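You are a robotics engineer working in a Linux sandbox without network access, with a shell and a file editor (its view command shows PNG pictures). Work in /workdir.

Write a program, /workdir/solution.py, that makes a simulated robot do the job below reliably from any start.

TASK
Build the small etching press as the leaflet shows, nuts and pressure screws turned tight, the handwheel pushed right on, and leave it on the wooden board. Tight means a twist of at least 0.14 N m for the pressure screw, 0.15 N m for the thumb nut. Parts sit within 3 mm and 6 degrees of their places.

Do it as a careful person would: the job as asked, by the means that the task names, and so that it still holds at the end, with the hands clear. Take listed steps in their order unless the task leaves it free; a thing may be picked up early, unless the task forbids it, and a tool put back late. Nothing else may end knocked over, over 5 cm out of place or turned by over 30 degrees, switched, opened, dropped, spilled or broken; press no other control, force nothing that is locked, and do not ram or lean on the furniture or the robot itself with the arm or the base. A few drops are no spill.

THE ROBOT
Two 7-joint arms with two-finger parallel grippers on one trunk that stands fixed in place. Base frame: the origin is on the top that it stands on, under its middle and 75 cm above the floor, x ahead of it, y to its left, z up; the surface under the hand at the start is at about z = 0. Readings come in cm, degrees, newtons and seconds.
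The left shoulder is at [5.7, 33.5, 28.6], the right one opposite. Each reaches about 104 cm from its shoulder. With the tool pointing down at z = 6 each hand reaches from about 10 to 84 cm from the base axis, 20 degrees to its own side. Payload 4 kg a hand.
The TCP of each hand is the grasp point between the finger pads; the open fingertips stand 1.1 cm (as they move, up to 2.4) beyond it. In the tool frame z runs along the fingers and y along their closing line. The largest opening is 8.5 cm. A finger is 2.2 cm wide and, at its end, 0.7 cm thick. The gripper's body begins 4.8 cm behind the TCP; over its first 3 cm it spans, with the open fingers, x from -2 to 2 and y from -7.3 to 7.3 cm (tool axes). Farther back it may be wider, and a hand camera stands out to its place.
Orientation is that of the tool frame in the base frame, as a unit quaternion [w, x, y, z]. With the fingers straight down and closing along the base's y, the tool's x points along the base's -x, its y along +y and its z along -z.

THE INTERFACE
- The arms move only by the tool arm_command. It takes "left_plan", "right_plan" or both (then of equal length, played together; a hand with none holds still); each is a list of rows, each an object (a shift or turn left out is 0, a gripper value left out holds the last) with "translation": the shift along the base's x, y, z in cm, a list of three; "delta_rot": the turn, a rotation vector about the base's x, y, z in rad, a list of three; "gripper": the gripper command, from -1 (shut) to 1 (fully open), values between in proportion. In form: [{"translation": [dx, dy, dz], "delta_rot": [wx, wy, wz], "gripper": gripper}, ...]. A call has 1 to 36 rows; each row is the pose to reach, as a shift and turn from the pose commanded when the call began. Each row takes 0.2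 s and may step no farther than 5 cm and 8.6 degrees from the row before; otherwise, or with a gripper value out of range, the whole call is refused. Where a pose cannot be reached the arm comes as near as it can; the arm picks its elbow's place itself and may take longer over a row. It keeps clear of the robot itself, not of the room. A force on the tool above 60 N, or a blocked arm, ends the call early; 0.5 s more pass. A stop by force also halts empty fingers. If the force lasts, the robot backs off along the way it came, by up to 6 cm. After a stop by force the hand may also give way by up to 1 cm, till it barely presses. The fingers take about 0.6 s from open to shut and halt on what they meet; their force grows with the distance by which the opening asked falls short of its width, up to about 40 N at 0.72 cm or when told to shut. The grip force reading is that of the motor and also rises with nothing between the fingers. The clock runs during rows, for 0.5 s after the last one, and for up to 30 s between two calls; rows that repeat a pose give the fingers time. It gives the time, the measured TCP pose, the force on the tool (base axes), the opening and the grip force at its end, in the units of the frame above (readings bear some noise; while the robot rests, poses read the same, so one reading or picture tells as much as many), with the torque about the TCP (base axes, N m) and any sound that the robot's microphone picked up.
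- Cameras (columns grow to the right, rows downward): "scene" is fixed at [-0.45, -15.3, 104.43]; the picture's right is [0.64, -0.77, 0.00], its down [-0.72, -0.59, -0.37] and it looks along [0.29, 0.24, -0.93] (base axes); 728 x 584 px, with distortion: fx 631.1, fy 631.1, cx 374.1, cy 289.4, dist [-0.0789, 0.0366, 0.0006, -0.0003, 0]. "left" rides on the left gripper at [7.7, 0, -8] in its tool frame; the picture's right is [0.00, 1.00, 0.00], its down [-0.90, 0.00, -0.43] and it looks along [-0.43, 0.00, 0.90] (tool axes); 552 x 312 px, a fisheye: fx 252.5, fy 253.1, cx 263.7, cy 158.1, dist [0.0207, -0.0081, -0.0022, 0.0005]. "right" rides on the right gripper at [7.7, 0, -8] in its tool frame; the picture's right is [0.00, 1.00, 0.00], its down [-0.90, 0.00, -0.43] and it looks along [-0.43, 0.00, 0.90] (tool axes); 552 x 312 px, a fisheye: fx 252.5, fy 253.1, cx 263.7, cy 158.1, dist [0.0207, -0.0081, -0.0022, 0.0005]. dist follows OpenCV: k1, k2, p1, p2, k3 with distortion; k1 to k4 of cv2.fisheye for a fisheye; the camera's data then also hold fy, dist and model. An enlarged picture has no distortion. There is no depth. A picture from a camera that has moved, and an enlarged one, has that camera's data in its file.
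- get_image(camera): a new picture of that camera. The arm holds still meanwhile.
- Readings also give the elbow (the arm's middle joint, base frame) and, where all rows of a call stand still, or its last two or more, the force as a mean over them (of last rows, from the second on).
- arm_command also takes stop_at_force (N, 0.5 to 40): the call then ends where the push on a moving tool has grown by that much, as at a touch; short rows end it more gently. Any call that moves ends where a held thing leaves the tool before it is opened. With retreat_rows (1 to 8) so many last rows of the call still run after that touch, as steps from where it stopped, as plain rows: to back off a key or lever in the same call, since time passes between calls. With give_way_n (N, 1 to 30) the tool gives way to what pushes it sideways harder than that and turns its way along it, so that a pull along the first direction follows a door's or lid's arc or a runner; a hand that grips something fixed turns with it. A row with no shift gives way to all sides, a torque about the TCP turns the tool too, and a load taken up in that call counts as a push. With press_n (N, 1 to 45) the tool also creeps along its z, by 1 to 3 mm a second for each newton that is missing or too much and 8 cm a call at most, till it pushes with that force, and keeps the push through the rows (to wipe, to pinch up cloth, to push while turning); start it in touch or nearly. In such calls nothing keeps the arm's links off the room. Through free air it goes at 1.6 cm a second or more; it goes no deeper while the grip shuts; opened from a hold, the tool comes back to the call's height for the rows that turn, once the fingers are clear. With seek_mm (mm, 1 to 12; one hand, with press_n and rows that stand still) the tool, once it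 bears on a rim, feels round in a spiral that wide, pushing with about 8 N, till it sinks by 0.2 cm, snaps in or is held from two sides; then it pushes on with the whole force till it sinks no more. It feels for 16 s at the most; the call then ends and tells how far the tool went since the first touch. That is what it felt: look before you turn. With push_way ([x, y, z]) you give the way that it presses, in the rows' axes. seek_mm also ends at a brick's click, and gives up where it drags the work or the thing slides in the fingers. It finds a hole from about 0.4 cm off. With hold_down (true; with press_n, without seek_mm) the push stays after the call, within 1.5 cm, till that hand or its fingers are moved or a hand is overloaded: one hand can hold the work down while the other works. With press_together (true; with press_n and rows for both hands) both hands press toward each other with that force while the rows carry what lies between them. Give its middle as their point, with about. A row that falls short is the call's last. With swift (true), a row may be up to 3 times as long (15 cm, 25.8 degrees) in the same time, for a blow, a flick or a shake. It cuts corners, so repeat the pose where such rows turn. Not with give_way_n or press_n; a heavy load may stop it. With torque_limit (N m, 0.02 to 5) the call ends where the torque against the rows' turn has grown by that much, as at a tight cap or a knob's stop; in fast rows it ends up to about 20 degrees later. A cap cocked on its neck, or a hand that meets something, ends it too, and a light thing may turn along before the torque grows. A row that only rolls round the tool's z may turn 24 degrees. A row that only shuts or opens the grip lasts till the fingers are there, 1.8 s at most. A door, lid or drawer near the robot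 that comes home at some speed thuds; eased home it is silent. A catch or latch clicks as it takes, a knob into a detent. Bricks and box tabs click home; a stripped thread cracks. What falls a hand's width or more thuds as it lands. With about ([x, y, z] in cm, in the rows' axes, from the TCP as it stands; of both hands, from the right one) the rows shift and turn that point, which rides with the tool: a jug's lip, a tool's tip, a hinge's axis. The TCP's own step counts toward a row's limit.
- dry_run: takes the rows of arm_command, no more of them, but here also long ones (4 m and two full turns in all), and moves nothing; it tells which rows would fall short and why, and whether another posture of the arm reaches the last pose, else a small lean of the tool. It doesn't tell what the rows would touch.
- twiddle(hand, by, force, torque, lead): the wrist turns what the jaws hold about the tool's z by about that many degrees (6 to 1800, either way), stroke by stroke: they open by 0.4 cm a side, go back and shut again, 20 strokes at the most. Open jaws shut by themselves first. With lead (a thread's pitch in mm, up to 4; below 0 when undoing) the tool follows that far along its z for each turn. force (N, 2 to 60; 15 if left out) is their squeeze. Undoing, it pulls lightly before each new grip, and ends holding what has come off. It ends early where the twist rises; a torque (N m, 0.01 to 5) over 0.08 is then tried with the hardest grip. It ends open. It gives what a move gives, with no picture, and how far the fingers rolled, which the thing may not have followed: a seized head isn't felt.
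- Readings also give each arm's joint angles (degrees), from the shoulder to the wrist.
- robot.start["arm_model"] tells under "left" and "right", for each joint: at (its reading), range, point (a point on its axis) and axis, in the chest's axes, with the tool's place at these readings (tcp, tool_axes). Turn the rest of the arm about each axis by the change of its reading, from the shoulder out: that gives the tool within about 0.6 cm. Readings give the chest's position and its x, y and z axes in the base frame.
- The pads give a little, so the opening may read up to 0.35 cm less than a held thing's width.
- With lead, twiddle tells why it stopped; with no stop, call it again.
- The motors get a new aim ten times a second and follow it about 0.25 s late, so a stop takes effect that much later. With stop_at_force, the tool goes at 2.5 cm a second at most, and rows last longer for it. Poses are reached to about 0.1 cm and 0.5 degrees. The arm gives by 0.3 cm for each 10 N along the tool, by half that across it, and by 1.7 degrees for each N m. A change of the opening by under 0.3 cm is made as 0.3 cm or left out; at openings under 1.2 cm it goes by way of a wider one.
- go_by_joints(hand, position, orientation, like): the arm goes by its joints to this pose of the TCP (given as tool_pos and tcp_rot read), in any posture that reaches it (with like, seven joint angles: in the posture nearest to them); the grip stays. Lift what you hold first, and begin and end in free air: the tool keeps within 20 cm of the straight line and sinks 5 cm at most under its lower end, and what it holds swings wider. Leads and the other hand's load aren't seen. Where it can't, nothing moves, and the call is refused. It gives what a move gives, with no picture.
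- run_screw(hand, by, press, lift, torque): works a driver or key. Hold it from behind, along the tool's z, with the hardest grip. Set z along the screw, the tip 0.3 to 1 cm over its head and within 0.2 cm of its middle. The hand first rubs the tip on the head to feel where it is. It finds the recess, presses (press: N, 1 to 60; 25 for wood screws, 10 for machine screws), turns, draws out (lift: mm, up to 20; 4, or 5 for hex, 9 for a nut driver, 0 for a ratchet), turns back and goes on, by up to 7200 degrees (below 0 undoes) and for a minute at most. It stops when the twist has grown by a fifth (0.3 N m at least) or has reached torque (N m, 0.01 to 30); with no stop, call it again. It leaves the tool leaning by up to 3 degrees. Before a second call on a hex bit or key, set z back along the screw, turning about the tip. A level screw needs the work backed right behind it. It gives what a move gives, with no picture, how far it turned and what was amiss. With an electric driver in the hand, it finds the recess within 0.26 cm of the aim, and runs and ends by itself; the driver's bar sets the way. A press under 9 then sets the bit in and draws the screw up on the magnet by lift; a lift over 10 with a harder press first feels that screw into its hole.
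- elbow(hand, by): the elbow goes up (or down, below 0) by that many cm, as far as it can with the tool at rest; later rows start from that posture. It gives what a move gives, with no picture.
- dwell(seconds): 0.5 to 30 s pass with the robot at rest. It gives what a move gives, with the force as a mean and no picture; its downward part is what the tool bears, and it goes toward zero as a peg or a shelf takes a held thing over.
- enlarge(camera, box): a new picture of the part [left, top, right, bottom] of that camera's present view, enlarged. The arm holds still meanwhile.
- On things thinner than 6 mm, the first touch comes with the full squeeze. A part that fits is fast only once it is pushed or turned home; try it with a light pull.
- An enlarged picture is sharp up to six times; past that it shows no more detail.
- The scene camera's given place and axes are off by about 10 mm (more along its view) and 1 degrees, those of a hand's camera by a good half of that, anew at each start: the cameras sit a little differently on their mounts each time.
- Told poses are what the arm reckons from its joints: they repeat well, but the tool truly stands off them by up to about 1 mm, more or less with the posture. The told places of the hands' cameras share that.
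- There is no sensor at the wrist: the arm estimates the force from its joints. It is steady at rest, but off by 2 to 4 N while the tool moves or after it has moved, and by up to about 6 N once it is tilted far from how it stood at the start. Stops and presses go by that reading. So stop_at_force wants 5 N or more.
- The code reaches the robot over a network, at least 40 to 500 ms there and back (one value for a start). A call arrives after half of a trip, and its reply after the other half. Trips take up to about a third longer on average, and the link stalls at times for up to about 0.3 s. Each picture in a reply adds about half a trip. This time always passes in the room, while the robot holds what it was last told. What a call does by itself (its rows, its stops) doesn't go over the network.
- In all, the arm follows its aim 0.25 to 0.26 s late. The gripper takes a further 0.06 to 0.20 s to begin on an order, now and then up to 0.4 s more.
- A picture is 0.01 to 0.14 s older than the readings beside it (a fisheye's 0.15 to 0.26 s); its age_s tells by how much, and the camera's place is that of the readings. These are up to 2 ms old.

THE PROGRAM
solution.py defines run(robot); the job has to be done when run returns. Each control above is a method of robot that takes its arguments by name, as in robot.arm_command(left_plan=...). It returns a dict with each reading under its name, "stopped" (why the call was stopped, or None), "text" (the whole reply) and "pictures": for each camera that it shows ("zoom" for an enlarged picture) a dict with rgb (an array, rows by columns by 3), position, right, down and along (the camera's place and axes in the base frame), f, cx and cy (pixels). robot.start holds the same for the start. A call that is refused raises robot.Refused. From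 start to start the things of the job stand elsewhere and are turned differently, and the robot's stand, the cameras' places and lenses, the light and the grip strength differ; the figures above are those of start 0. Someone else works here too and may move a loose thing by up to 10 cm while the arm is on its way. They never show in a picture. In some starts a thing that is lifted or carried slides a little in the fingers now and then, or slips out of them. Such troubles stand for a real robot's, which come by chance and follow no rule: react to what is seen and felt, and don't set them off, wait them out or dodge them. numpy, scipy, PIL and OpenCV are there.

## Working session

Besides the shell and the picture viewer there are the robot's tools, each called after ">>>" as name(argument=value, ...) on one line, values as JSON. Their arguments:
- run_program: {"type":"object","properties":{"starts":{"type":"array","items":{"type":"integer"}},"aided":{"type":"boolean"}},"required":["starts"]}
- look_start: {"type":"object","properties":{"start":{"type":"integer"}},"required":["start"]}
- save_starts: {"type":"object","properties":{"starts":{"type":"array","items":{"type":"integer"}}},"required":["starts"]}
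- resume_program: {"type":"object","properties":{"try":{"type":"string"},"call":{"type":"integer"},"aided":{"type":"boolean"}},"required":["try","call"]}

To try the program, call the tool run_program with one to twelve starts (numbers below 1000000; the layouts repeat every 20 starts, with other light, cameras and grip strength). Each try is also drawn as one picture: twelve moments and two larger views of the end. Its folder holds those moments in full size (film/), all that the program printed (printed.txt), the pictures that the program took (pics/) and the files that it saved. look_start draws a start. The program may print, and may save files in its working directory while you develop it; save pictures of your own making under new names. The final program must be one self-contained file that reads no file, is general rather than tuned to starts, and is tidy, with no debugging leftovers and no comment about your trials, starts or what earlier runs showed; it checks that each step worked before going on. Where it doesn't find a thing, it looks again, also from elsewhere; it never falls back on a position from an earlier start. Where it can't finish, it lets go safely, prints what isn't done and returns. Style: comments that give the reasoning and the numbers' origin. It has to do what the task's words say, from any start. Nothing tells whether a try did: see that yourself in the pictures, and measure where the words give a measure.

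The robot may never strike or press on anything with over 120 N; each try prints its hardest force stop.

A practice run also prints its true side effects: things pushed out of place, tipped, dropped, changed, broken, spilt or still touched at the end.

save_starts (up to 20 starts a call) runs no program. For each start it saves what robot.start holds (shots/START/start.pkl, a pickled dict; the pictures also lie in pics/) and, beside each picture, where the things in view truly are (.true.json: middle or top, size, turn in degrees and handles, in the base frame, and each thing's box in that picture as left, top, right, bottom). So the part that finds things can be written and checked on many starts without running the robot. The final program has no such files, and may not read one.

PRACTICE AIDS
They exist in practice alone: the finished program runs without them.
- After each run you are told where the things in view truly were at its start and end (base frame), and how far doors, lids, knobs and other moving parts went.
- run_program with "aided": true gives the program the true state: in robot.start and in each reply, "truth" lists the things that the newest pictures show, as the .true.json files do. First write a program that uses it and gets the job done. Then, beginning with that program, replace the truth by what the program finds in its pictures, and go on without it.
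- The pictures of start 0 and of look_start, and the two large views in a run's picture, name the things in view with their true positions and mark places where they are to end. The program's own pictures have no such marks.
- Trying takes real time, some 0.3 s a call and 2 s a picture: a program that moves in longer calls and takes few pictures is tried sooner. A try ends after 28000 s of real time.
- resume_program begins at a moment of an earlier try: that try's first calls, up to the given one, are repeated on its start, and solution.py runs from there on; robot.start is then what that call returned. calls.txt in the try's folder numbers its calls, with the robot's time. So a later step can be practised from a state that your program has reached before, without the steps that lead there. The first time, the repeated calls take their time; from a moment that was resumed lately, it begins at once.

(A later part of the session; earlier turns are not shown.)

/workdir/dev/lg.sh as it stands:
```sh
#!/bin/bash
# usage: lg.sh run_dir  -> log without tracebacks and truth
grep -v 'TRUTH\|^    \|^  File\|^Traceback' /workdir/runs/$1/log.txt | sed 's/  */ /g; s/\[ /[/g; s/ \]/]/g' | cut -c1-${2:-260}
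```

```bash
cd /workdir && cat dev/mont.py | head -5; python3 dev/mont.py /tmp/a.png 3 0.6 runs/016_start35/v026_measure.jpg runs/016_start35/v029_measure.jpg runs/016_start38/v034_take.jpg runs/016_start40/v024_take.jpg runs/016_start40/v025_held.jpg runs/016_start40/v026_measure.jpg; echo == 39; dev/lg.sh 016_start39 200 | sed -n '/STATE 7/,$p' | grep -v 'joints' | grep -v 'survey [^b]\|survey b[^e]\|survey bed' | head -22 | cut -c1-150
```

```text
import sys
from PIL import Image, ImageDraw
def mont(fs,out,cols=2,scale=1):
    ims=[Image.open(f).convert('RGB') for f in fs]
    if scale!=1: ims=[i.resize((int(i.width*scale),int(i.height*scale)),Image.LANCZOS) for i in ims]
== 39
STATE 7 after call 256
[256|424s] plan bearing block 1.679 right [29.781 -8.412 4.295] [-0.08 0.02 -89.43] 1.300
[260|431s] take [29.762 -8.384 1.728] [0.21 180. -0.18] -> v030_take
[264|438s] shut right [29.79 -8.33 4.3] [0.13 -0.25 -90.32] F [1.8 -1.4 1.] M [0.12, 0.46, 0.06] w 1.630 27.700
 <266 arm_command> stopped in row 3 (right hand): the held thing left the tool; the commanded pose is now the measured one
[266|440s] SLIPPED right [29.8 -8.38 14.91] [0.25 -0.25 -90.32] F [-1.1 -0.6 1.7] M [-0.08, -0.01, 0.05] w 0.000 22.500
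[267|440s] slip -> v031_slip
[268|442s] NOT DONE
[279|464s] survey bearing block 0 [22.86 -8.231 1.7] [-0.42 -179.95 0.02] [31.915 -8.58 1.699] [3.91 179.93 -0.08]
[279|464s] plan bearing block 1.684 right [31.914 -8.577 4.293] [-0.02 -0.07 -92.49] 1.300
[282|476s] gone -> v036_gone
[293|498s] survey bearing block 0 [22.83 -8.239 1.699] [-0.44 -179.95 0.02] [31.92 -8.543 1.7] [4.12 179.94 -0.09]
[293|498s] plan bearing block 1.684 right [31.92 -8.54 4.293] [-0.03 -0.06 -92.62] 1.300
[296|510s] gone -> v041_gone
[307|531s] survey bearing block 0 [22.789 -8.454 1.7] [0.26 -180. 0.12] [31.919 -8.569 1.698] [-3.61 -179.96 0.08]
[307|531s] plan bearing block 1.682 right [31.919 -8.567 4.291] [-0.04 -0.04 -92.3] 1.300
[310|544s] gone -> v046_gone
[321|566s] survey bearing block 0 [22.834 -8.293 1.699] [-0.41 -179.94 -0.] [31.877 -8.568 1.699] [-3.49 -179.95 0.08]
[321|566s] plan bearing block 1.682 right [31.878 -8.566 4.293] [-0.05 -0.03 -92.22] 1.300
[324|580s] gone -> v051_gone
[335|602s] survey bearing block 0 [22.89 -8.394 1.698] [-0.43 -179.9 0.03] [31.954 -8.575 1.699] [3.4 179.94 -0.09]
[335|602s] plan bearing block 1.683 right [31.953 -8.572 4.292] [-0.03 -0.07 -92.16] 1.300
```

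View /tmp/a.png

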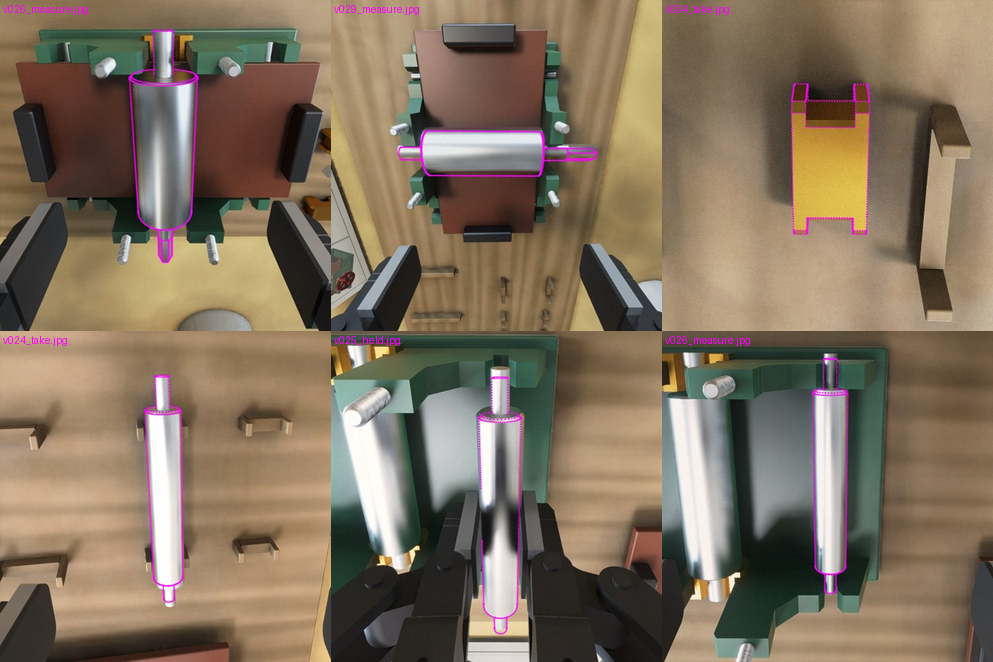

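```bash
cd /workdir && echo == 49; dev/lg.sh 016_start49 220 | sed -n '/STATE 17/,$p' | grep -v 'survey' | head -32; echo == 41; dev/lg.sh 016_start41 200 | sed -n '/STATE 14/,$p' | grep -v 'survey\|out of reach' | head -30; dev/lg.sh 016_start41 200 | sed -n '/STATE 14/,$p' | grep -c 'out of reach'
```

```text
== 49
STATE 17 after call 611
[613|2312s] joints right [18.886 19.095 21.] [0. 0. 90.] [88.8 36. 22.4 75.9 -13.5 70.8 -156.] [76. 35. 0. 75. 0. 69. -166.] 0.169
[615|2314s] frame [26.894 16.029 0.891] [-0.01 -0.02 -0.18] 0.836
[616|2314s] hex [26.822 16.041 7.295] [-13.2 0.02 -0.22] 0.911 [-0.069 0.01 6.404] [-13.18 0.02 -0.04] -> v100_hex
[616|2314s] plan handwheel 4.382 right [19.25 -15.803 5.586] [-10.02 -0.07 -0.28] 1.200
[619|2326s] joints right [19.25 -15.803 21.] [-10.02 -0.07 -0.28] [34.9 2.6 -25.5 125.2 7. 61.3 115.8] [59. 2. 0. 126. 6. 61. 117.] 0.262
[621|2328s] take [18.845 -15.852 4.91] [0.17 0.09 -0.19] -> v101_take
[625|2334s] shut right [19.3 -15.7 5.69] [-9.76 0.34 -0.11] F [-0.2 -1.8 2.3] M [0.32, 0.05, -0.07] w 7.880 43.400
[630|2346s] held [15.757 16.066 12.31] [-14.15 0.55 -0.34] 0.905 slid [0.109 -0.006 0.026] [-1.06 -0.29 0.15] -> v102_held
[631|2346s] frame [26.866 16.061 0.895] [-0.02 -0.03 -0.2] 0.831
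[635|2352s] off [-0.029 -0.009 0.005] [0.312 0.196 -0.184]
 <636 arm_command> stopped in row 14 (right hand): the force on the tool changed by as much as was asked; the commanded pose now lies on the row's line, as far along as the tool got
[636|2356s] in 1.99 right [16.67 16.16 8.01] [-0.36 -3.41 -179.39] F [-0.5 -1.5 1.6] M [0.01, 0.27, -0.04] w 7.880 43.300
 <637 arm_command> the right tool went since the first touch: [0.24, -0.17, 0.09]
[638|2376s] sought 1.66 right [17.01 15.96 8.06] [-1.61 -3.21 -178.59] F [-17.8 2.5 -0.8] M [-0.01, 0.4, 0.03] w 7.880 43.700
[641|2379s] held [15.636 15.696 11.634] [-14.05 3.02 -0.44] 0.668 slid [0.003 -0.006 0.015] [0.2 -2.55 -0.08] -> v103_held
[643|2379s] frame [37.936 15.033 0.9] [0. -0. -0.2] 0.196 -> v104_frame
<run_path>.GiveUp: the frame is lost

== 41
STATE 14 after call 472
[472|1438s] plan thumb nut 2.067 right [34.937 -31.129 3.679] [-0.05 0.02 -75.04] 0.600
[475|1453s] joints right [34.937 -31.129 21.] [-0.05 0.02 -75.04] [129.8 -66. 59.9 122.5 53.2 99.6 22.8] [3. 5. 0. 121. 0. 54. 102.] 0.125
[477|1454s] take [35.016 -31.2 0.953] [-0.07 -0. -0.23] -> v070_take
[481|1460s] shut right [35.08 -31.2 3.78] [0. 0. -75.21] F [0. -0.8 1.7] M [0.14, 0.02, -0.11] w 2.050 25.100
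[484|1466s] joints right [21.344 -1.539 21.] [0.08 -0.03 -75.14] [175.5 -34.9 89.9 117.2 38.2 67.6 2.7] [64. 12. 0. 112. 0. 56. 41.] 3.866
REFUSED go_by_joints it found no way there; nothing moved
[487|1467s] held [22.942 -4.865 18.167] [0.05 0.11 -90.17] 0.925 slid [0.045 0.024 0.032] [0.14 -0.28 -0.03] -> v071_held
[488|1467s] frame [26.88 1.161 0.914] [0.04 -0.09 -0.13] 0.761
[493|1471s] off [1.536 -3.127 6.984] [0.885 0.067 0.115]
[523|1506s] in 4.59 right [24.22 -3.17 16.85] [7.56 3.72 -77.43] F [-0.2 0. 1.1] M [-0.05, -0.02, -0.15] w 2.050 26.000
[525|1520s] sought 4.26 right [24.25 -3.08 16.52] [7.81 4.09 -77.32] F [0. -0.3 1.7] M [-0.03, 0.03, -0.04] w 2.050 25.900
[528|1521s] held [24.365 -2.634 13.786] [7.15 5.06 -92.28] 0.885 slid [0. -0.004 0.005] [0. -0. 0.01] -> v072_held
[529|1521s] frame [26.793 1.103 0.908] [0. 0.02 -0.03] 0.859
[534|1526s] off [2.995 -1.427 2.942] [7.724 -1.346 -2.401]
[535|1527s] in 4.23 right [24.39 -3.05 16.56] [7.81 4.09 -77.32] F [0.1 -0.1 2.1] M [-0.09, 0.06, -0.07] w 2.050 26.300
[537|1540s] sought 3.93 right [24.55 -3.01 16.26] [8.43 3.97 -77.72] F [0.9 -0.4 2.] M [-0.09, 0.18, -0.15] w 2.050 26.300
[540|1542s] held [24.662 -2.55 13.491] [7.75 4.96 -92.63] 0.912 slid [-0.003 0.003 -0.002] [0.02 -0.06 -0.05] -> v073_held
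[541|1542s] frame [26.818 1.07 0.906] [0. 0.03 -0.13] 0.866
[546|1546s] off [3.245 -1.323 2.645] [8.039 -1.804 -2.672]
[547|1547s] in 3.93 right [24.64 -2.87 16.26] [8.43 3.97 -77.72] F [0.9 -0.4 1.6] M [-0.06, 0.13, -0.09] w 2.050 25.800
[549|1560s] sought 3.69 right [24.76 -2.84 16.01] [8.82 4.35 -78.1] F [1.4 -0.6 2.] M [-0.1, 0.18, -0.17] w 2.050 25.700
[552|1562s] held [24.871 -2.367 13.247] [8.28 5.49 -92.99] 0.887 slid [0.005 -0.003 -0.] [-0.01 0.08 -0.] -> v074_held
[553|1562s] frame [26.821 1.109 0.919] [-0. 0.02 -0.06] 0.873
[558|1566s] off [3.446 -1.194 2.382] [8.704 -1.792 -3.133]
[559|1567s] in 3.64 right [24.86 -2.74 15.97] [8.82 4.47 -78.09] F [1.5 -0.7 1.6] M [0.0, 0.18, -0.16] w 2.050 25.300
[561|1581s] sought 3.43 right [24.94 -2.72 15.76] [9.69 4.35 -78.14] F [1.7 -0.9 2.1] M [0.03, 0.28, -0.11] w 2.050 25.400
[564|1585s] joints right [35.016 -31.196 21.] [-0.06 -0.05 -75.23] [125.1 -58.4 66. 122.6 51.2 90.8 29.7] [3. 5. 0. 121. 0. 54. 101.] 0.180
[568|1593s] plan thumb nut 1.200 right [35.016 -31.196 3.734] [-0.06 -0.05 -75.23] 0.600
[570|1596s] joints right [35.016 -31.196 21.] [-0.06 -0.05 -75.23] [125. -58.2 66.1 122.6 51.2 90.5 30.3] [3. 5. 0. 121. 0. 54. 101.] 0.119
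590
```

```bash
cd /workdir && for n in 36 37 41 49; do echo == $n; dev/lg.sh 016_start$n 200 | grep '] turned\|RAMP\|crack\|slip' | sed 's/.*] turned //; s/ \(right\|left\) .*w [0-9.]* [0-9.]*//; s/.*RAMP/RAMP/' | tr '\n' '|'; echo; grep -m1 '] shut' runs/016_start$n/log.txt | sed 's/.* w /w /'; done; for n in 32 33 34 35 36 37 38 39 41 44 49; do dev/lg.sh 016_start$n 200 | sed -n '/STATE 6/,/STATE 7/p' | grep measure | sed 's/.*\] [01]\.[0-9]* \[//; s/\].*//' | tr '\n' '|'; echo; done
```

```text
== 36
705 705.0 False 0.42 nan|705 705.0 False 0.23 -13.6|705 705.0 False 0.05 -13.3|135 41.0 True 0.05 -7.8|135 1.0 True 0.06 2.0|RAMP 0.300 1.000 True 14.528|RAMP 0.380 45.000 False 13.581|RAMP 0.460 45.000 False 12.916|RAMP 0.540 45.000 False 12.452|705 705.0 False 0.44 nan|705 705.0 False 0.25 -14.2|705 705.0 False 0.06 -13.9|165 41.0 True 0.06 -3.0|705 705.0 False 0.41 nan|705 705.0 False 0.21 -14.6|705 705.0 False 0.03 14.0|75 55.0 True 0.02 -4.1|705 705.0 False 0.38 nan|705 705.0 False 0.18 -13.9|615 615.0 False 0.01 14.1|75 75.0 False 0.00 -14.7|75 75.0 False 0.00 12.5|75 21.0 True 0.00 0.6|375 2.0 True 0.00 nan|75 22.0 True 0.00 0.7|705 705.0 False 0.53 nan|705 705.0 False 0.31 -14.8|705 705.0 False 0.02 -15.0|75 31.0 True 0.03 12.2|75 2.0 True 0.03 0.8|RAMP 0.300 1.000 True 0.523|RAMP 0.380 1.000 True 0.020|RAMP 0.460 1.000 True 1.070|RAMP 0.540 7.000 True 2.377|705 705.0 False 0.53 nan|705 705.0 False 0.25 -14.8|675 675.0 False 0.02 14.4|75 75.0 False 0.00 14.4|75 2.0 True 0.02 0.6|
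w 1.630 37.100
== 37
705 705.0 False 0.44 nan|705 705.0 False 0.25 -14.6|705 705.0 False 0.08 -13.6|255 42.0 True 0.07 -6.2|195 2.0 True 0.07 3.1|RAMP 0.300 1.000 True 14.398|RAMP 0.380 45.000 False 13.467|RAMP 0.460 45.000 False 12.811|RAMP 0.540 45.000 False 12.317|705 705.0 False 0.45 nan|705 705.0 False 0.26 14.9|705 705.0 False 0.05 14.7|135 52.0 True 0.05 -2.9|705 705.0 False 0.41 nan|705 705.0 False 0.23 14.7|705 705.0 False 0.03 -14.5|75 55.0 True 0.02 -6.9|75 75.0 False 0.04 4.6|705 705.0 False 0.45 nan|705 705.0 False 0.26 -14.2|705 705.0 False 0.04 14.7|105 48.0 True 0.02 -2.0|705 705.0 False 0.54 nan|705 705.0 False 0.28 -14.3|705 705.0 False 0.03 14.5|75 31.0 True 0.02 13.8|75 2.0 True 0.02 -0.1|RAMP 0.300 1.000 True 2.482|RAMP 0.380 14.000 True 0.414|RAMP 0.460 2.000 True -0.623|RAMP 0.540 7.000 True 2.157|705 705.0 False 0.48 nan|705 705.0 False 0.26 -14.5|705 705.0 False 0.04 13.7|75 31.0 True 0.00 -14.5|75 1.0 True 0.00 -1.0|
w 1.640 44.100
== 41
705 705.0 False 0.43 nan|705 705.0 False 0.22 -15.0|705 705.0 False 0.01 -14.8|75 75.0 False 0.01 -13.0|75 75.0 False 0.00 2.7|RAMP 0.300 45.000 False -7.322|RAMP 0.380 45.000 False -7.153|RAMP 0.460 45.000 False -8.023|RAMP 0.540 45.000 False -7.857|705 705.0 False 0.43 nan|705 705.0 False 0.22 14.7|705 705.0 False 0.05 -14.9|135 135.0 False 0.03 -7.2|75 75.0 False 0.01 0.7|705 460.0 False 0.50 nan|705 360.0 False 0.40 0.6|705 540.0 False 0.27 1.8|705 540.0 False 0.10 0.7|315 315.0 False 0.05 -6.4|135 135.0 False 0.07 0.2|
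w 1.630 25.900
== 49
705 705.0 False 0.45 nan|705 705.0 False 0.25 -14.1|705 705.0 False 0.08 -14.3|255 41.0 True 0.07 -3.6|RAMP 0.300 1.000 True -12.966|RAMP 0.380 1.000 True 14.405|RAMP 0.460 45.000 False 11.849|RAMP 0.540 45.000 False 10.986|705 705.0 False 0.46 nan|705 705.0 False 0.30 14.7|705 705.0 False 0.07 14.9|195 41.0 True 0.08 0.8|705 705.0 False 0.50 nan|705 705.0 False 0.25 -14.7|705 705.0 False 0.07 12.9|195 51.0 True 0.04 -0.3|705 705.0 False 0.48 nan|705 705.0 False 0.26 14.3|705 705.0 False 0.07 -14.8|195 41.0 True 0.06 1.6|705 705.0 False 0.59 nan|705 705.0 False 0.29 14.4|705 705.0 False 0.04 14.5|75 31.0 True 0.03 14.1|75 1.0 True 0.05 0.7|RAMP 0.300 1.000 True 1.289|RAMP 0.380 1.000 True 0.991|RAMP 0.460 1.000 True 1.308|RAMP 0.540 1.000 True 2.411|705 705.0 False 0.51 nan|705 705.0 False 0.25 -14.8|675 675.0 False 0.02 15.0|75 75.0 False 0.01 14.9|75 0.0 True 0.00 -0.8|
w 1.650 44.000
0.047 0.153 6.454|-0.012 0.234 6.426|0.026 0.077 6.436|
-0.039 0.114 6.301|-0.027 0.186 6.351|0.011 -0.025 6.43|
0.052 0.217 6.462|-0.225 0.083 6.307|-0.162 0.165 6.312|0.083 -0.147 6.417|-0.09 -0.041 6.446|
0.038 0.2 6.425|0.045 0.16 6.466|0.033 0.109 6.221|0.013 -0.362 6.357|0.1 0.187 8.377|0.017 -0.267 6.377|
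-0.012 0.114 6.415|
0.033 0.106 6.433|
0.026 0.246 6.411|-0.043 0.054 6.403|
0.043 0.152 6.416|-0.013 0.149 6.439|0.003 0.05 6.434|
-0.02 0.202 6.373|0.044 0.013 6.398|
0.07 0.159 6.384|0. -0.04 6.387|
0. 0.184 6.433|0.018 -0.003 6.447|
```

```bash
cd /workdir && ls -la src dev && wc -l src/* && cat src/a_base.py src/e_arm.py
```

```text
dev:
total 140
drwxr-xr-x  2 agent agent 4096 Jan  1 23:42 .
drwxr-xr-x 10 agent agent 4096 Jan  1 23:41 ..
-rw-r--r--  1 agent agent 4932 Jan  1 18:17 b_shape_old.py
-rwxr-xr-x  1 agent agent  261 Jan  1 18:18 build.sh
-rw-r--r--  1 agent agent 3451 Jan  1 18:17 dimfit.py
-rw-r--r--  1 agent agent  912 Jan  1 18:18 env.py
-rw-r--r--  1 agent agent 1170 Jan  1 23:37 fit2.py
-rw-r--r--  1 agent agent 1871 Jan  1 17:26 fit_frame.py
-rw-r--r--  1 agent agent  658 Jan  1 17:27 fit_frame2.py
-rw-r--r--  1 agent agent  541 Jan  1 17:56 fit_off.py
-rw-r--r--  1 agent agent 3453 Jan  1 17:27 fit_parts.py
-rw-r--r--  1 agent agent 1393 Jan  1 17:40 fit_parts2.py
-rw-r--r--  1 agent agent 2483 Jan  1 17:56 fit_parts3.py
-rwxr-xr-x  1 agent agent  201 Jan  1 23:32 lg.sh
-rw-r--r--  1 agent agent 4139 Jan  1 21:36 log.py
-rw-r--r--  1 agent agent  613 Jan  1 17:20 mont.py
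-rw-r--r--  1 agent agent 1906 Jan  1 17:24 rough.py
-rw-r--r--  1 agent agent  182 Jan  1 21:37 sub.py
-rw-r--r--  1 agent agent 1626 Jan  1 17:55 t_cal.py
-rw-r--r--  1 agent agent 1234 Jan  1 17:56 t_cal2.py
-rw-r--r--  1 agent agent 1648 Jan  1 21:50 t_plan.py
-rw-r--r--  1 agent agent 2714 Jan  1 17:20 util.py
-rw-r--r--  1 agent agent  894 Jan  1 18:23 x_1.py
-rw-r--r--  1 agent agent  708 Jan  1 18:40 x_2.py
-rw-r--r--  1 agent agent  164 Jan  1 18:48 x_3.py
-rw-r--r--  1 agent agent 1224 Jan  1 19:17 x_4.py
-rw-r--r--  1 agent agent 2422 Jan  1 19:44 x_5.py
-rw-r--r--  1 agent agent 4132 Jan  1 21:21 x_6.py
-rw-r--r--  1 agent agent  875 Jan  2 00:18 x_7.py
-rw-r--r--  1 agent agent 2359 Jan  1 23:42 x_8.py
-rw-r--r--  1 agent agent 3539 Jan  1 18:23 x_lib.py
-rw-r--r--  1 agent agent  605 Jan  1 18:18 x_survey.py

src:
total 96
drwxr-xr-x  2 agent agent  4096 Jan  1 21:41 .
drwxr-xr-x 10 agent agent  4096 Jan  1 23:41 ..
-rw-r--r--  1 agent agent  1723 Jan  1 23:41 a_base.py
-rw-r--r--  1 agent agent  5469 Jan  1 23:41 b_shape.py
-rw-r--r--  1 agent agent  3879 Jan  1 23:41 c_kit.py
-rw-r--r--  1 agent agent  9172 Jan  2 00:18 d_vision.py
-rw-r--r--  1 agent agent  8619 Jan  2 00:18 e_arm.py
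-rw-r--r--  1 agent agent  3488 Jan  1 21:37 e_kinds.py
-rw-r--r--  1 agent agent 17652 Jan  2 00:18 f_bench.py
-rw-r--r--  1 agent agent 22251 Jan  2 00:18 g_job.py
   68 src/a_base.py
  106 src/b_shape.py
   71 src/c_kit.py
  169 src/d_vision.py
  177 src/e_arm.py
   68 src/e_kinds.py
  324 src/f_bench.py
  412 src/g_job.py
 1395 total
import contextlib
import functools
import itertools
import math

import cv2
import numpy as np
from scipy.optimize import least_squares
from scipy.spatial import ConvexHull
from scipy.spatial.transform import Rotation


# ----------------------------------------------------------------------------------------------
# Poses: 4 x 4 matrices, lengths in cm, angles in degrees
# ----------------------------------------------------------------------------------------------

def shift(x=0.0, y=0.0, z=0.0):
    pose = np.eye(4)
    pose[:3, 3] = x, y, z
    return pose


def turn(x=0.0, y=0.0, z=0.0):
    """The pose that turns by this rotation vector."""
    pose = np.eye(4)
    pose[:3, :3] = cv2.Rodrigues(np.radians([float(x), float(y), float(z)]))[0]
    return pose


def pose_from(position, axes):
    """The pose with these x, y and z axes; they are told rounded, so they are squared up."""
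    pose = shift(*position)
    pose[:3, :3] = Rotation.from_matrix(np.transpose(axes)).as_matrix()
    return pose


def inv(pose):
    back = np.eye(4)
    back[:3, :3] = pose[:3, :3].T
    back[:3, 3] = -pose[:3, :3].T @ pose[:3, 3]
    return back


def apply(pose, points):
    return np.asarray(points, float) @ pose[:3, :3].T + pose[:3, 3]


def nudged(pose, by):
    """The pose shifted by by[:3] and turned by by[3:], both in its own axes."""
    return pose @ shift(*by[:3]) @ turn(*by[3:6])


def turn_of(pose):
    return np.degrees(Rotation.from_matrix(pose[:3, :3]).as_rotvec())


def yaw_of(pose):
    return math.degrees(math.atan2(pose[1, 0], pose[0, 0]))


def wrap(angle, period=360.0):
    return (angle + period / 2) % period - period / 2


def norm(vector):
    return float(np.linalg.norm(vector))


# ----------------------------------------------------------------------------------------------
# An arm: its kinematics, its gripper's bulk, its moves and its camera
# ----------------------------------------------------------------------------------------------

DOWN = turn(y=180)  # fingers down, closing along y, with the camera on the side of -x
WIDEST = 8.5


def tool_pose(x, y, z, yaw=0.0):
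    return shift(x, y, z) @ turn(z=yaw) @ DOWN


def tip_depth(opening):
    """The fingertips beyond the TCP: they swing on 5.75 cm links, and stand at 1.1 when open."""
    return 1.1 + math.sqrt(5.75 ** 2 - (opening / 2 - 0.55) ** 2) - 4.4


def finger_solids(opening):
    half, tip = opening / 2, tip_depth(opening)
    pad = box((-1.1, 1.1), (half, half + .7), (tip - 3.75, tip))
    backing = slab((-.7, .7), [(half + .7, tip - .1), (half + 1.4, tip - .8),
                               (half + 1.4, tip - 3.75), (half + .7, tip - 3.75)])
    links = slab((-1.95, 1.95), [(half + .1, tip - 3.9), (half + 1.5, tip - 3.75), (half + 3.1, tip - 5),
                                 (half + 3.1, tip - 6.5), (3.5, -9), (.7, -7)])
    return mirrored([pad, backing, links], 1)


@functools.cache
def hand_shape(opening):
    """The fingers, the gripper's body, the wrist, the camera and the sensor head on the wrist."""
    return Shape('black', finger_solids(opening) + [
        box((-2, 2), (-3.7, 3.7), (-7.8, -4.8)), lathe([(-7.8, 3.8), (-14, 3.8)], sides=12),
        lathe([(-14, 4.7), (-33, 4.7)], sides=12), box((3, 9.4), (-1.8, 1.8), (-10, -6.4)),
        box((3, 7.6), (-4.5, 4.5), (-19, -15))], step=1.0)


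class Slipped(Exception):
    """The part is no longer in the fingers as it was taken."""


class Arm:
    def __init__(self, robot, side):
        self.robot, self.side = robot, side
        self.holding = 0.0  # the width of the part in the fingers
        self.note(robot.start)
        self.lens = robot.start['pictures'][side]
        self.mount = inv(self.pose) @ camera_pose(self.lens)
        model = robot.start['arm_model'][side]
        chest = pose_from(robot.start['chest position'], robot.start['chest axes'])
        self.pivots = apply(chest, model['point'])
        self.axes = np.array(model['axis']) @ chest[:3, :3].T
        self.home = chest @ pose_from(model['tcp'], model['tool_axes'])
        self.home_joints, self.limits = np.array(model['at']), np.array(model['range'])
        self.shoulder = self.pivots[1]

    def note(self, reply):
        def read(name):
            return np.array(reply[f'{self.side}_{name}'], float)

        self.pose = shift(*read('tool_pos'))
        self.pose[:3, :3] = Rotation.from_quat(np.roll(read('tcp_rot'), -1)).as_matrix()
        self.joints, self.force = read('joint angles'), read('force')
        self.opening = float(read('opening'))
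        self.reply = reply
        if self.opening < self.holding - 0.35:
            self.holding = 0.0
            raise Slipped
        return reply

    # Kinematics

    def forward(self, joints):
        """The tool's pose, and how it shifts (cm) and turns (rad) per rad of each joint."""
        moved, pivots, axes = np.eye(4), [], []
        for pivot, axis, angle in zip(self.pivots, self.axes, joints - self.home_joints):
            pivots.append(apply(moved, pivot))
            axes.append(moved[:3, :3] @ axis)
            moved = moved @ shift(*pivot) @ turn(*axis * angle) @ shift(*-pivot)
        pose = moved @ self.home
        return pose, np.hstack([np.cross(axes, pose[:3, 3] - np.array(pivots)), axes]).T

    def solve(self, pose):
        """The joints for a pose with the elbow straight up (joint 3 at 0), or None."""
        wrist = apply(pose, (0, 0, -31)) - self.shoulder
        # An upper arm of 42 and a forearm of 31.4 cm, folded by 143 to 16 degrees, span this.
        span = norm(wrist)
        if not 25.4 < span < 72.7:
            return None
        bend = 180 - math.degrees(math.acos((42 ** 2 + 31.4 ** 2 - span ** 2) / (2 * 42 * 31.4)))
        lift = math.degrees(math.acos(wrist[2] / span) - math.asin(31.4 * math.sin(math.radians(bend)) / span))
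        heading = math.degrees(math.atan2(wrist[1], wrist[0]))
        joints = np.array([heading * np.sign(self.axes[0, 2]), lift, 0, bend, 0, 180 - lift - bend, 0])
        joints[6] = turn_of(inv(self.forward(joints)[0]) @ pose)[2] * np.sign(self.axes[6] @ self.home[:3, 2])
        for _ in range(25):
            reached, slopes = self.forward(joints)
            miss = np.r_[pose[:3, 3] - reached[:3, 3], np.radians(turn_of(pose @ inv(reached)))]
            if norm(miss[:3]) < 0.02 and norm(miss[3:]) < 0.001:
                joints = wrap(joints)
                spare = np.minimum(joints - self.limits[:, 0], self.limits[:, 1] - joints)
                return joints if spare.min() > 1.5 and spare[6] > 8 else None
            slopes[:, 2] = 0
            step = np.degrees(np.linalg.lstsq(slopes, miss, rcond=None)[0])
            joints = joints + step / max(1, abs(step).max() / 20)
        return None

    # Moves

    def off(self, goal):
        """How far the tool is from a pose, with 3 degrees counting as 1 cm."""
        return norm((self.pose - goal)[:3, 3]) + norm(turn_of(inv(goal) @ self.pose)) / 3

    def rows_to(self, goal, step, spin=0.0):
        """Rows along the straight line; spin says which way round the vertical the tool goes."""
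        way = goal[:3, 3] - self.pose[:3, 3]
        rest = turn_of(turn(z=-spin) @ goal @ inv(self.pose))
        count = max(1, math.ceil(norm(way) / step), math.ceil((abs(spin) + norm(rest)) / 8))
        return [{'translation': list(way * part),
                 'delta_rot': list(np.radians(turn_of(turn(z=spin * part) @ turn(*rest * part))))}
                for part in np.arange(1, count + 1) / count]

    def play(self, rows, opening=None, **options):
        if opening is not None:
            rows = [{**row, 'gripper': min(1.0, 2 * opening / WIDEST - 1)} for row in rows]
        return self.note(self.robot.arm_command(**{f'{self.side}_plan': rows}, **options))

    def move(self, goal, opening=None, step=3.0, spin=0.0, **options):
        """Gives why the move was stopped, or None."""
        rows = self.rows_to(goal, step, spin)
        while len(rows) > 35:
            stopped = self.play(rows[:35], opening, **options)['stopped']
            if stopped:
                return stopped
            spin *= 1 - 35 / len(rows)
            rows = self.rows_to(goal, step, spin)
        return self.play(rows + rows[-1:], opening, **options)['stopped']

    def settle(self, goal, within, way=(0, 0, 1)):
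        """The joints stick by about 0.05 cm, so the last bit across the way is asked for again."""
        for _ in range(3):
            stopped, miss = self.move(goal), (self.pose - goal)[:3, 3]
            if stopped or norm(np.cross(miss, way)) < within and norm(miss) < 0.12:
                break
        return stopped

    def grip(self, opening):
        self.holding = 0.0
        self.play([{}] * 3, opening)
        return self.opening

    def twiddle(self, by, pitch, torque):
        """Gives how many degrees the fingers rolled, and whether they ended at that twist.
        They squeeze all they can: a light grip slips before the twist is felt to rise."""
        self.holding = 0.0
        reply = self.note(self.robot.twiddle(hand=self.side, by=by, force=60, torque=torque, lead=pitch))
        return abs(reply['fingers rolled']), 'torque asked for' in reply['text']

    def go_by_joints(self, pose, joints):
        quaternion = np.roll(Rotation.from_matrix(pose[:3, :3]).as_quat(), 1)
        self.note(self.robot.go_by_joints(hand=self.side, position=list(pose[:3, 3]),
                                          orientation=list(quaternion), like=list(joints)))

    # The camera

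    def look(self, points):
        """An enlarged picture that takes in these points. The fisheye is nearly equidistant."""
        rays = apply(inv(self.pose @ self.mount), points)
        off = np.hypot(rays[:, :1], rays[:, 1:2]) + 1e-9
        pixels = self.lens['f'] * np.arctan2(off, rays[:, 2:]) * rays[:, :2] / off
        pixels += self.lens['cx'], self.lens['cy']
        size = np.array(self.lens['rgb'].shape[1::-1])
        corners = np.clip(pixels.min(0), 0, size - 30), np.clip(pixels.max(0), 30, size)
        reply = self.robot.enlarge(camera=self.side, box=[int(v) for v in np.ravel(corners)])
        picture = Picture(reply['pictures']['zoom'], self.pose @ self.mount)
        picture.tool, picture.fingers = self.pose, Bulk(finger_solids(self.opening))
        return picture
```

```bash
cd /workdir && cat src/e_kinds.py src/c_kit.py
```

```text
# ----------------------------------------------------------------------------------------------
# How each kind of part lies about, is gripped and goes into the frame
# ----------------------------------------------------------------------------------------------

class Grip:
    """The tool's pose on a part: the fingertips at a point, closing along y turned by yaw, and
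    leaning about their closing line. The pads are meant to meet the part a little above the tips."""

    def __init__(self, width, tips, yaw=0.0, lean=0.0, roll=0.0):
        self.width, self.lean = width, lean
        self.pose = (turn(x=roll) @ shift(*tips) @ turn(z=yaw) @ turn(y=lean)
                     @ shift(z=tip_depth(width)) @ DOWN)


class Kind:
    """turns leave the part the same; rests are the ways that it lies on a top at z = 0, first
    the one in which it is laid out; period is the turn about the vertical that repeats those."""

    def __init__(self, name, shape, count, turns, grips, rests, period=180):
        self.name, self.shape, self.count = name, shape, count
        self.turns, self.grips, self.rests, self.period = turns, grips, rests, period

    def stances(self, rest, level, cell):
        """So many that the rim moves by about three cells from one to the next."""
        count = math.ceil(math.radians(self.period) * self.shape.radius / (3.2 * cell))
        return [shift(z=level) @ turn(z=k * self.period / count) @ rest for k in range(count)]


def turns(axis, step, *others):
    rounds = [turn(**{axis: angle}) for angle in range(0, 360, step)]
    return rounds + [other @ pose for other in others for pose in rounds]


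def roller_kind(name, shape, count, radius, *flips):
    """Rollers are laid out in cradles 0.7 high. The tips reach 0.6 or more below the axis."""
    grips = [Grip(2 * radius, (0, 0, -min(1.0, radius - 0.2)), yaw) for yaw in (0, 180)]
    return Kind(name, shape, count, turns('x', 10, *flips), grips,
                [shift(z=radius + 0.7), shift(z=radius)], 180 if flips else 360)


HALF_ROUND = turn(z=180)
# Larger things come first: they are the surer finds and rule out false ones in their place.
KINDS = {kind.name: kind for kind in [
    Kind('bed', BED, 1, turns('z', 180), [Grip(1.2, (0, 8.4, .6), yaw) for yaw in (0, 180)],
         [shift(z=1.2), shift()]),
    roller_kind('upper roller', UPPER_ROLLER, 1, 1.8),
    roller_kind('lower roller', LOWER_ROLLER, 1, 1.4, HALF_ROUND),
    roller_kind('guide roller', GUIDE_ROLLER, 2, .8, HALF_ROUND),
    Kind('handwheel', WHEEL, 1, turns('x', 60, HALF_ROUND),
         [Grip(8.0, (-.4, 0, -.6), 180, roll=roll) for roll in range(-30, 30, 10)], [shift(z=4.0)]),
    Kind('bridge', BRIDGE, 2, turns('z', 180, turn(y=180)), [Grip(7.4, (0, 0, -.3))],
         [shift(z=1.1), shift(z=.4)]),
    Kind('pressure screw', SCREW, 2, turns('z', 30), [Grip(2.9, (0, 0, 3.5), 15)], [shift()], 30),
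    Kind('bearing block', BLOCK, 4, turns('z', 180),
         [Grip(1.65, (0, 0, -.55 + .02 * abs(lean)), 90, lean) for lean in (0, -10, 10, -20, 20)],
         [shift(z=.8), shift(z=.8) @ turn(y=180)]),
    Kind('thumb nut', NUT, 4, turns('z', 30), [Grip(2.03, (0, 0, .35), 15)], [shift()], 30)]}

# An upper block is held by its top 0.65 only, since the roller's barrel stands right beside it.
TOP_GRIP = Grip(1.65, (0, 0, .15), 90)
TOP_GRIP.pose = turn(y=180) @ TOP_GRIP.pose


class Part:
    def __init__(self, kind, pose):
        self.kind, self.shape, self.pose = kind, kind.shape, pose


# ----------------------------------------------------------------------------------------------
# The kit, measured in enlarged pictures. Each part has the axes that it has in the built press:
# x along the rollers, y along the bed, z up
# ----------------------------------------------------------------------------------------------

BOARD = 0.9  # the board's top over the table


def rim(radius, at, axis=2, sides=24):
    return lathe([(0, radius)], axis, at, sides)


def frame_shape():
    """A base with two cheeks; each has a slot for the blocks, two notches and two studs."""
    cheek = [slab((5.0, 6.0), outline) for outline in (
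        [(0, .8), (1.22, .8), (1.22, 1.4), (0, 1.4)],
        [(1.22, .8), (3.6, .8), (3.6, 7.8), (1.42, 7.8), (1.22, 7.5)],
        [(3.6, .8), (4.6, .8), (4.6, 4.6), (3.6, 5.8)],
        [(4.6, .8), (5.87, .8), (5.87, 4.1), (5.6, 4.6), (4.6, 4.6)],
        [(5.87, .8), (6.53, .8), (6.53, 2.9), (5.87, 2.9)],
        [(6.53, .8), (8.4, .8), (7.6, 4.6), (6.8, 4.6), (6.53, 4.1)])]
    stud = lathe([(7.8, .3), (9.55, .3), (9.7, .2)], at=(5.5, 2.7, 0), sides=16)
    return Shape('green', mirrored(cheek + [stud], 0, 1), blunt=[box((-6.6, 6.6), (-9, 9), (0, .8))])


def block_shape():
    """About its middle, with the seat for the journal upward; the flanges straddle the cheek."""
    web = [slab((-.825, .825), outline) for outline in (
        [(0, -.8), (.29, -.8), (.29, -.1), (0, -.1)],
        [(.29, -.8), (.513, -.8), (.513, .11), (.29, -.1)],
        [(.513, -.8), (1.08, -.8), (1.2, -.6), (1.2, .6), (1.08, .8), (.79, .8), (.513, .4)])]
    flange = slab((.525, .825), [(.95, -.8), (1.4, -.8), (1.6, -.6), (1.6, .6), (1.4, .8), (.95, .8)])
    return Shape('brass', mirrored(mirrored(web, 1) + mirrored([flange], 0, 1)), step=0.06)


def roller_shape(radius, journal, reach, *more):
    barrel = lathe([(-4.6, radius - .09), (-4.51, radius), (4.51, radius), (4.6, radius - .09)], 0)
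    return Shape('steel', [barrel, lathe([(-reach, journal), (reach, journal)], 0, sides=24), *more], step=0.1)


def wheel_shape():
    """A rim in 36 pieces with its outer edges rounded, six spokes and a hub with a hexagonal hole."""
    section = [(.6, 3.11), (.6, 3.87), (.583, 3.935), (.535, 3.983), (.47, 4.0)]
    piece = [(side * x, r * math.cos(a), r * math.sin(a)) for x, r in section for side in (-1, 1)
             for a in np.radians([0, 10])]
    spoke = lathe([(1.0, .335), (3.2, .335)], 1, sides=12)
    return Shape('red', [lathe([(-.9, 1.1), (.9, 1.1)], 0, sides=24)]
                 + [apply(turn(x=a), piece) for a in range(0, 360, 10)]
                 + [apply(turn(x=a), spoke) for a in range(0, 360, 60)],
                 loops=[rim(.515, (x, 0, 0), 0, 6) for x in (-.9, .9)], step=0.12)


PLANK = Shape('brown', [box((-14.45, 14.45), (-38.9, 38.9), (-BOARD, 0))], step=0.6)
FRAME = frame_shape()
BLOCK = block_shape()
LOWER_ROLLER = roller_shape(1.4, .5, 6.4)
GUIDE_ROLLER = roller_shape(.8, .3, 6.0)
HEX_END = Shape('steel', [lathe([(-9.2, .326), (-8.8, .5), (-6.8, .5)], 0, sides=6)], step=0.04)
UPPER_ROLLER = roller_shape(1.8, .5, 6.8, HEX_END.corners)
BED = Shape('brown', [rounded((-4.88, 4.88), (-8.96, 8.96), (0, .6), .07)]
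            + mirrored([rounded((-2.46, 2.46), (7.81, 8.96), (.4, 2.17), .11)], 1))
BRIDGE = Shape('green', [box((-.9, .9), (-3.7, 3.7), (-.4, .4))],
               loops=[rim(r, (0, y, z)) for r, y in ((.356, -2.7), (.437, 0), (.356, 2.7))
                      for z in (-.4, .4)], step=0.08)
NUT = Shape('brass', [lathe([(.4, 1.05), (1.3, 1.05)], sides=12), lathe([(0, .7), (.4, .7)], sides=24)],
            loops=[rim(.33, (0, 0, z)) for z in (0, 1.3)], step=0.06)
SCREW = Shape('black', [lathe([(0, .4), (3.53, .4)], sides=24), lathe([(3.53, 1.5), (4.52, 1.5)], sides=12)],
              blunt=[lathe([(4.52, 1.3), (4.7, .5)], sides=12)], step=0.08)
WHEEL = wheel_shape()
```

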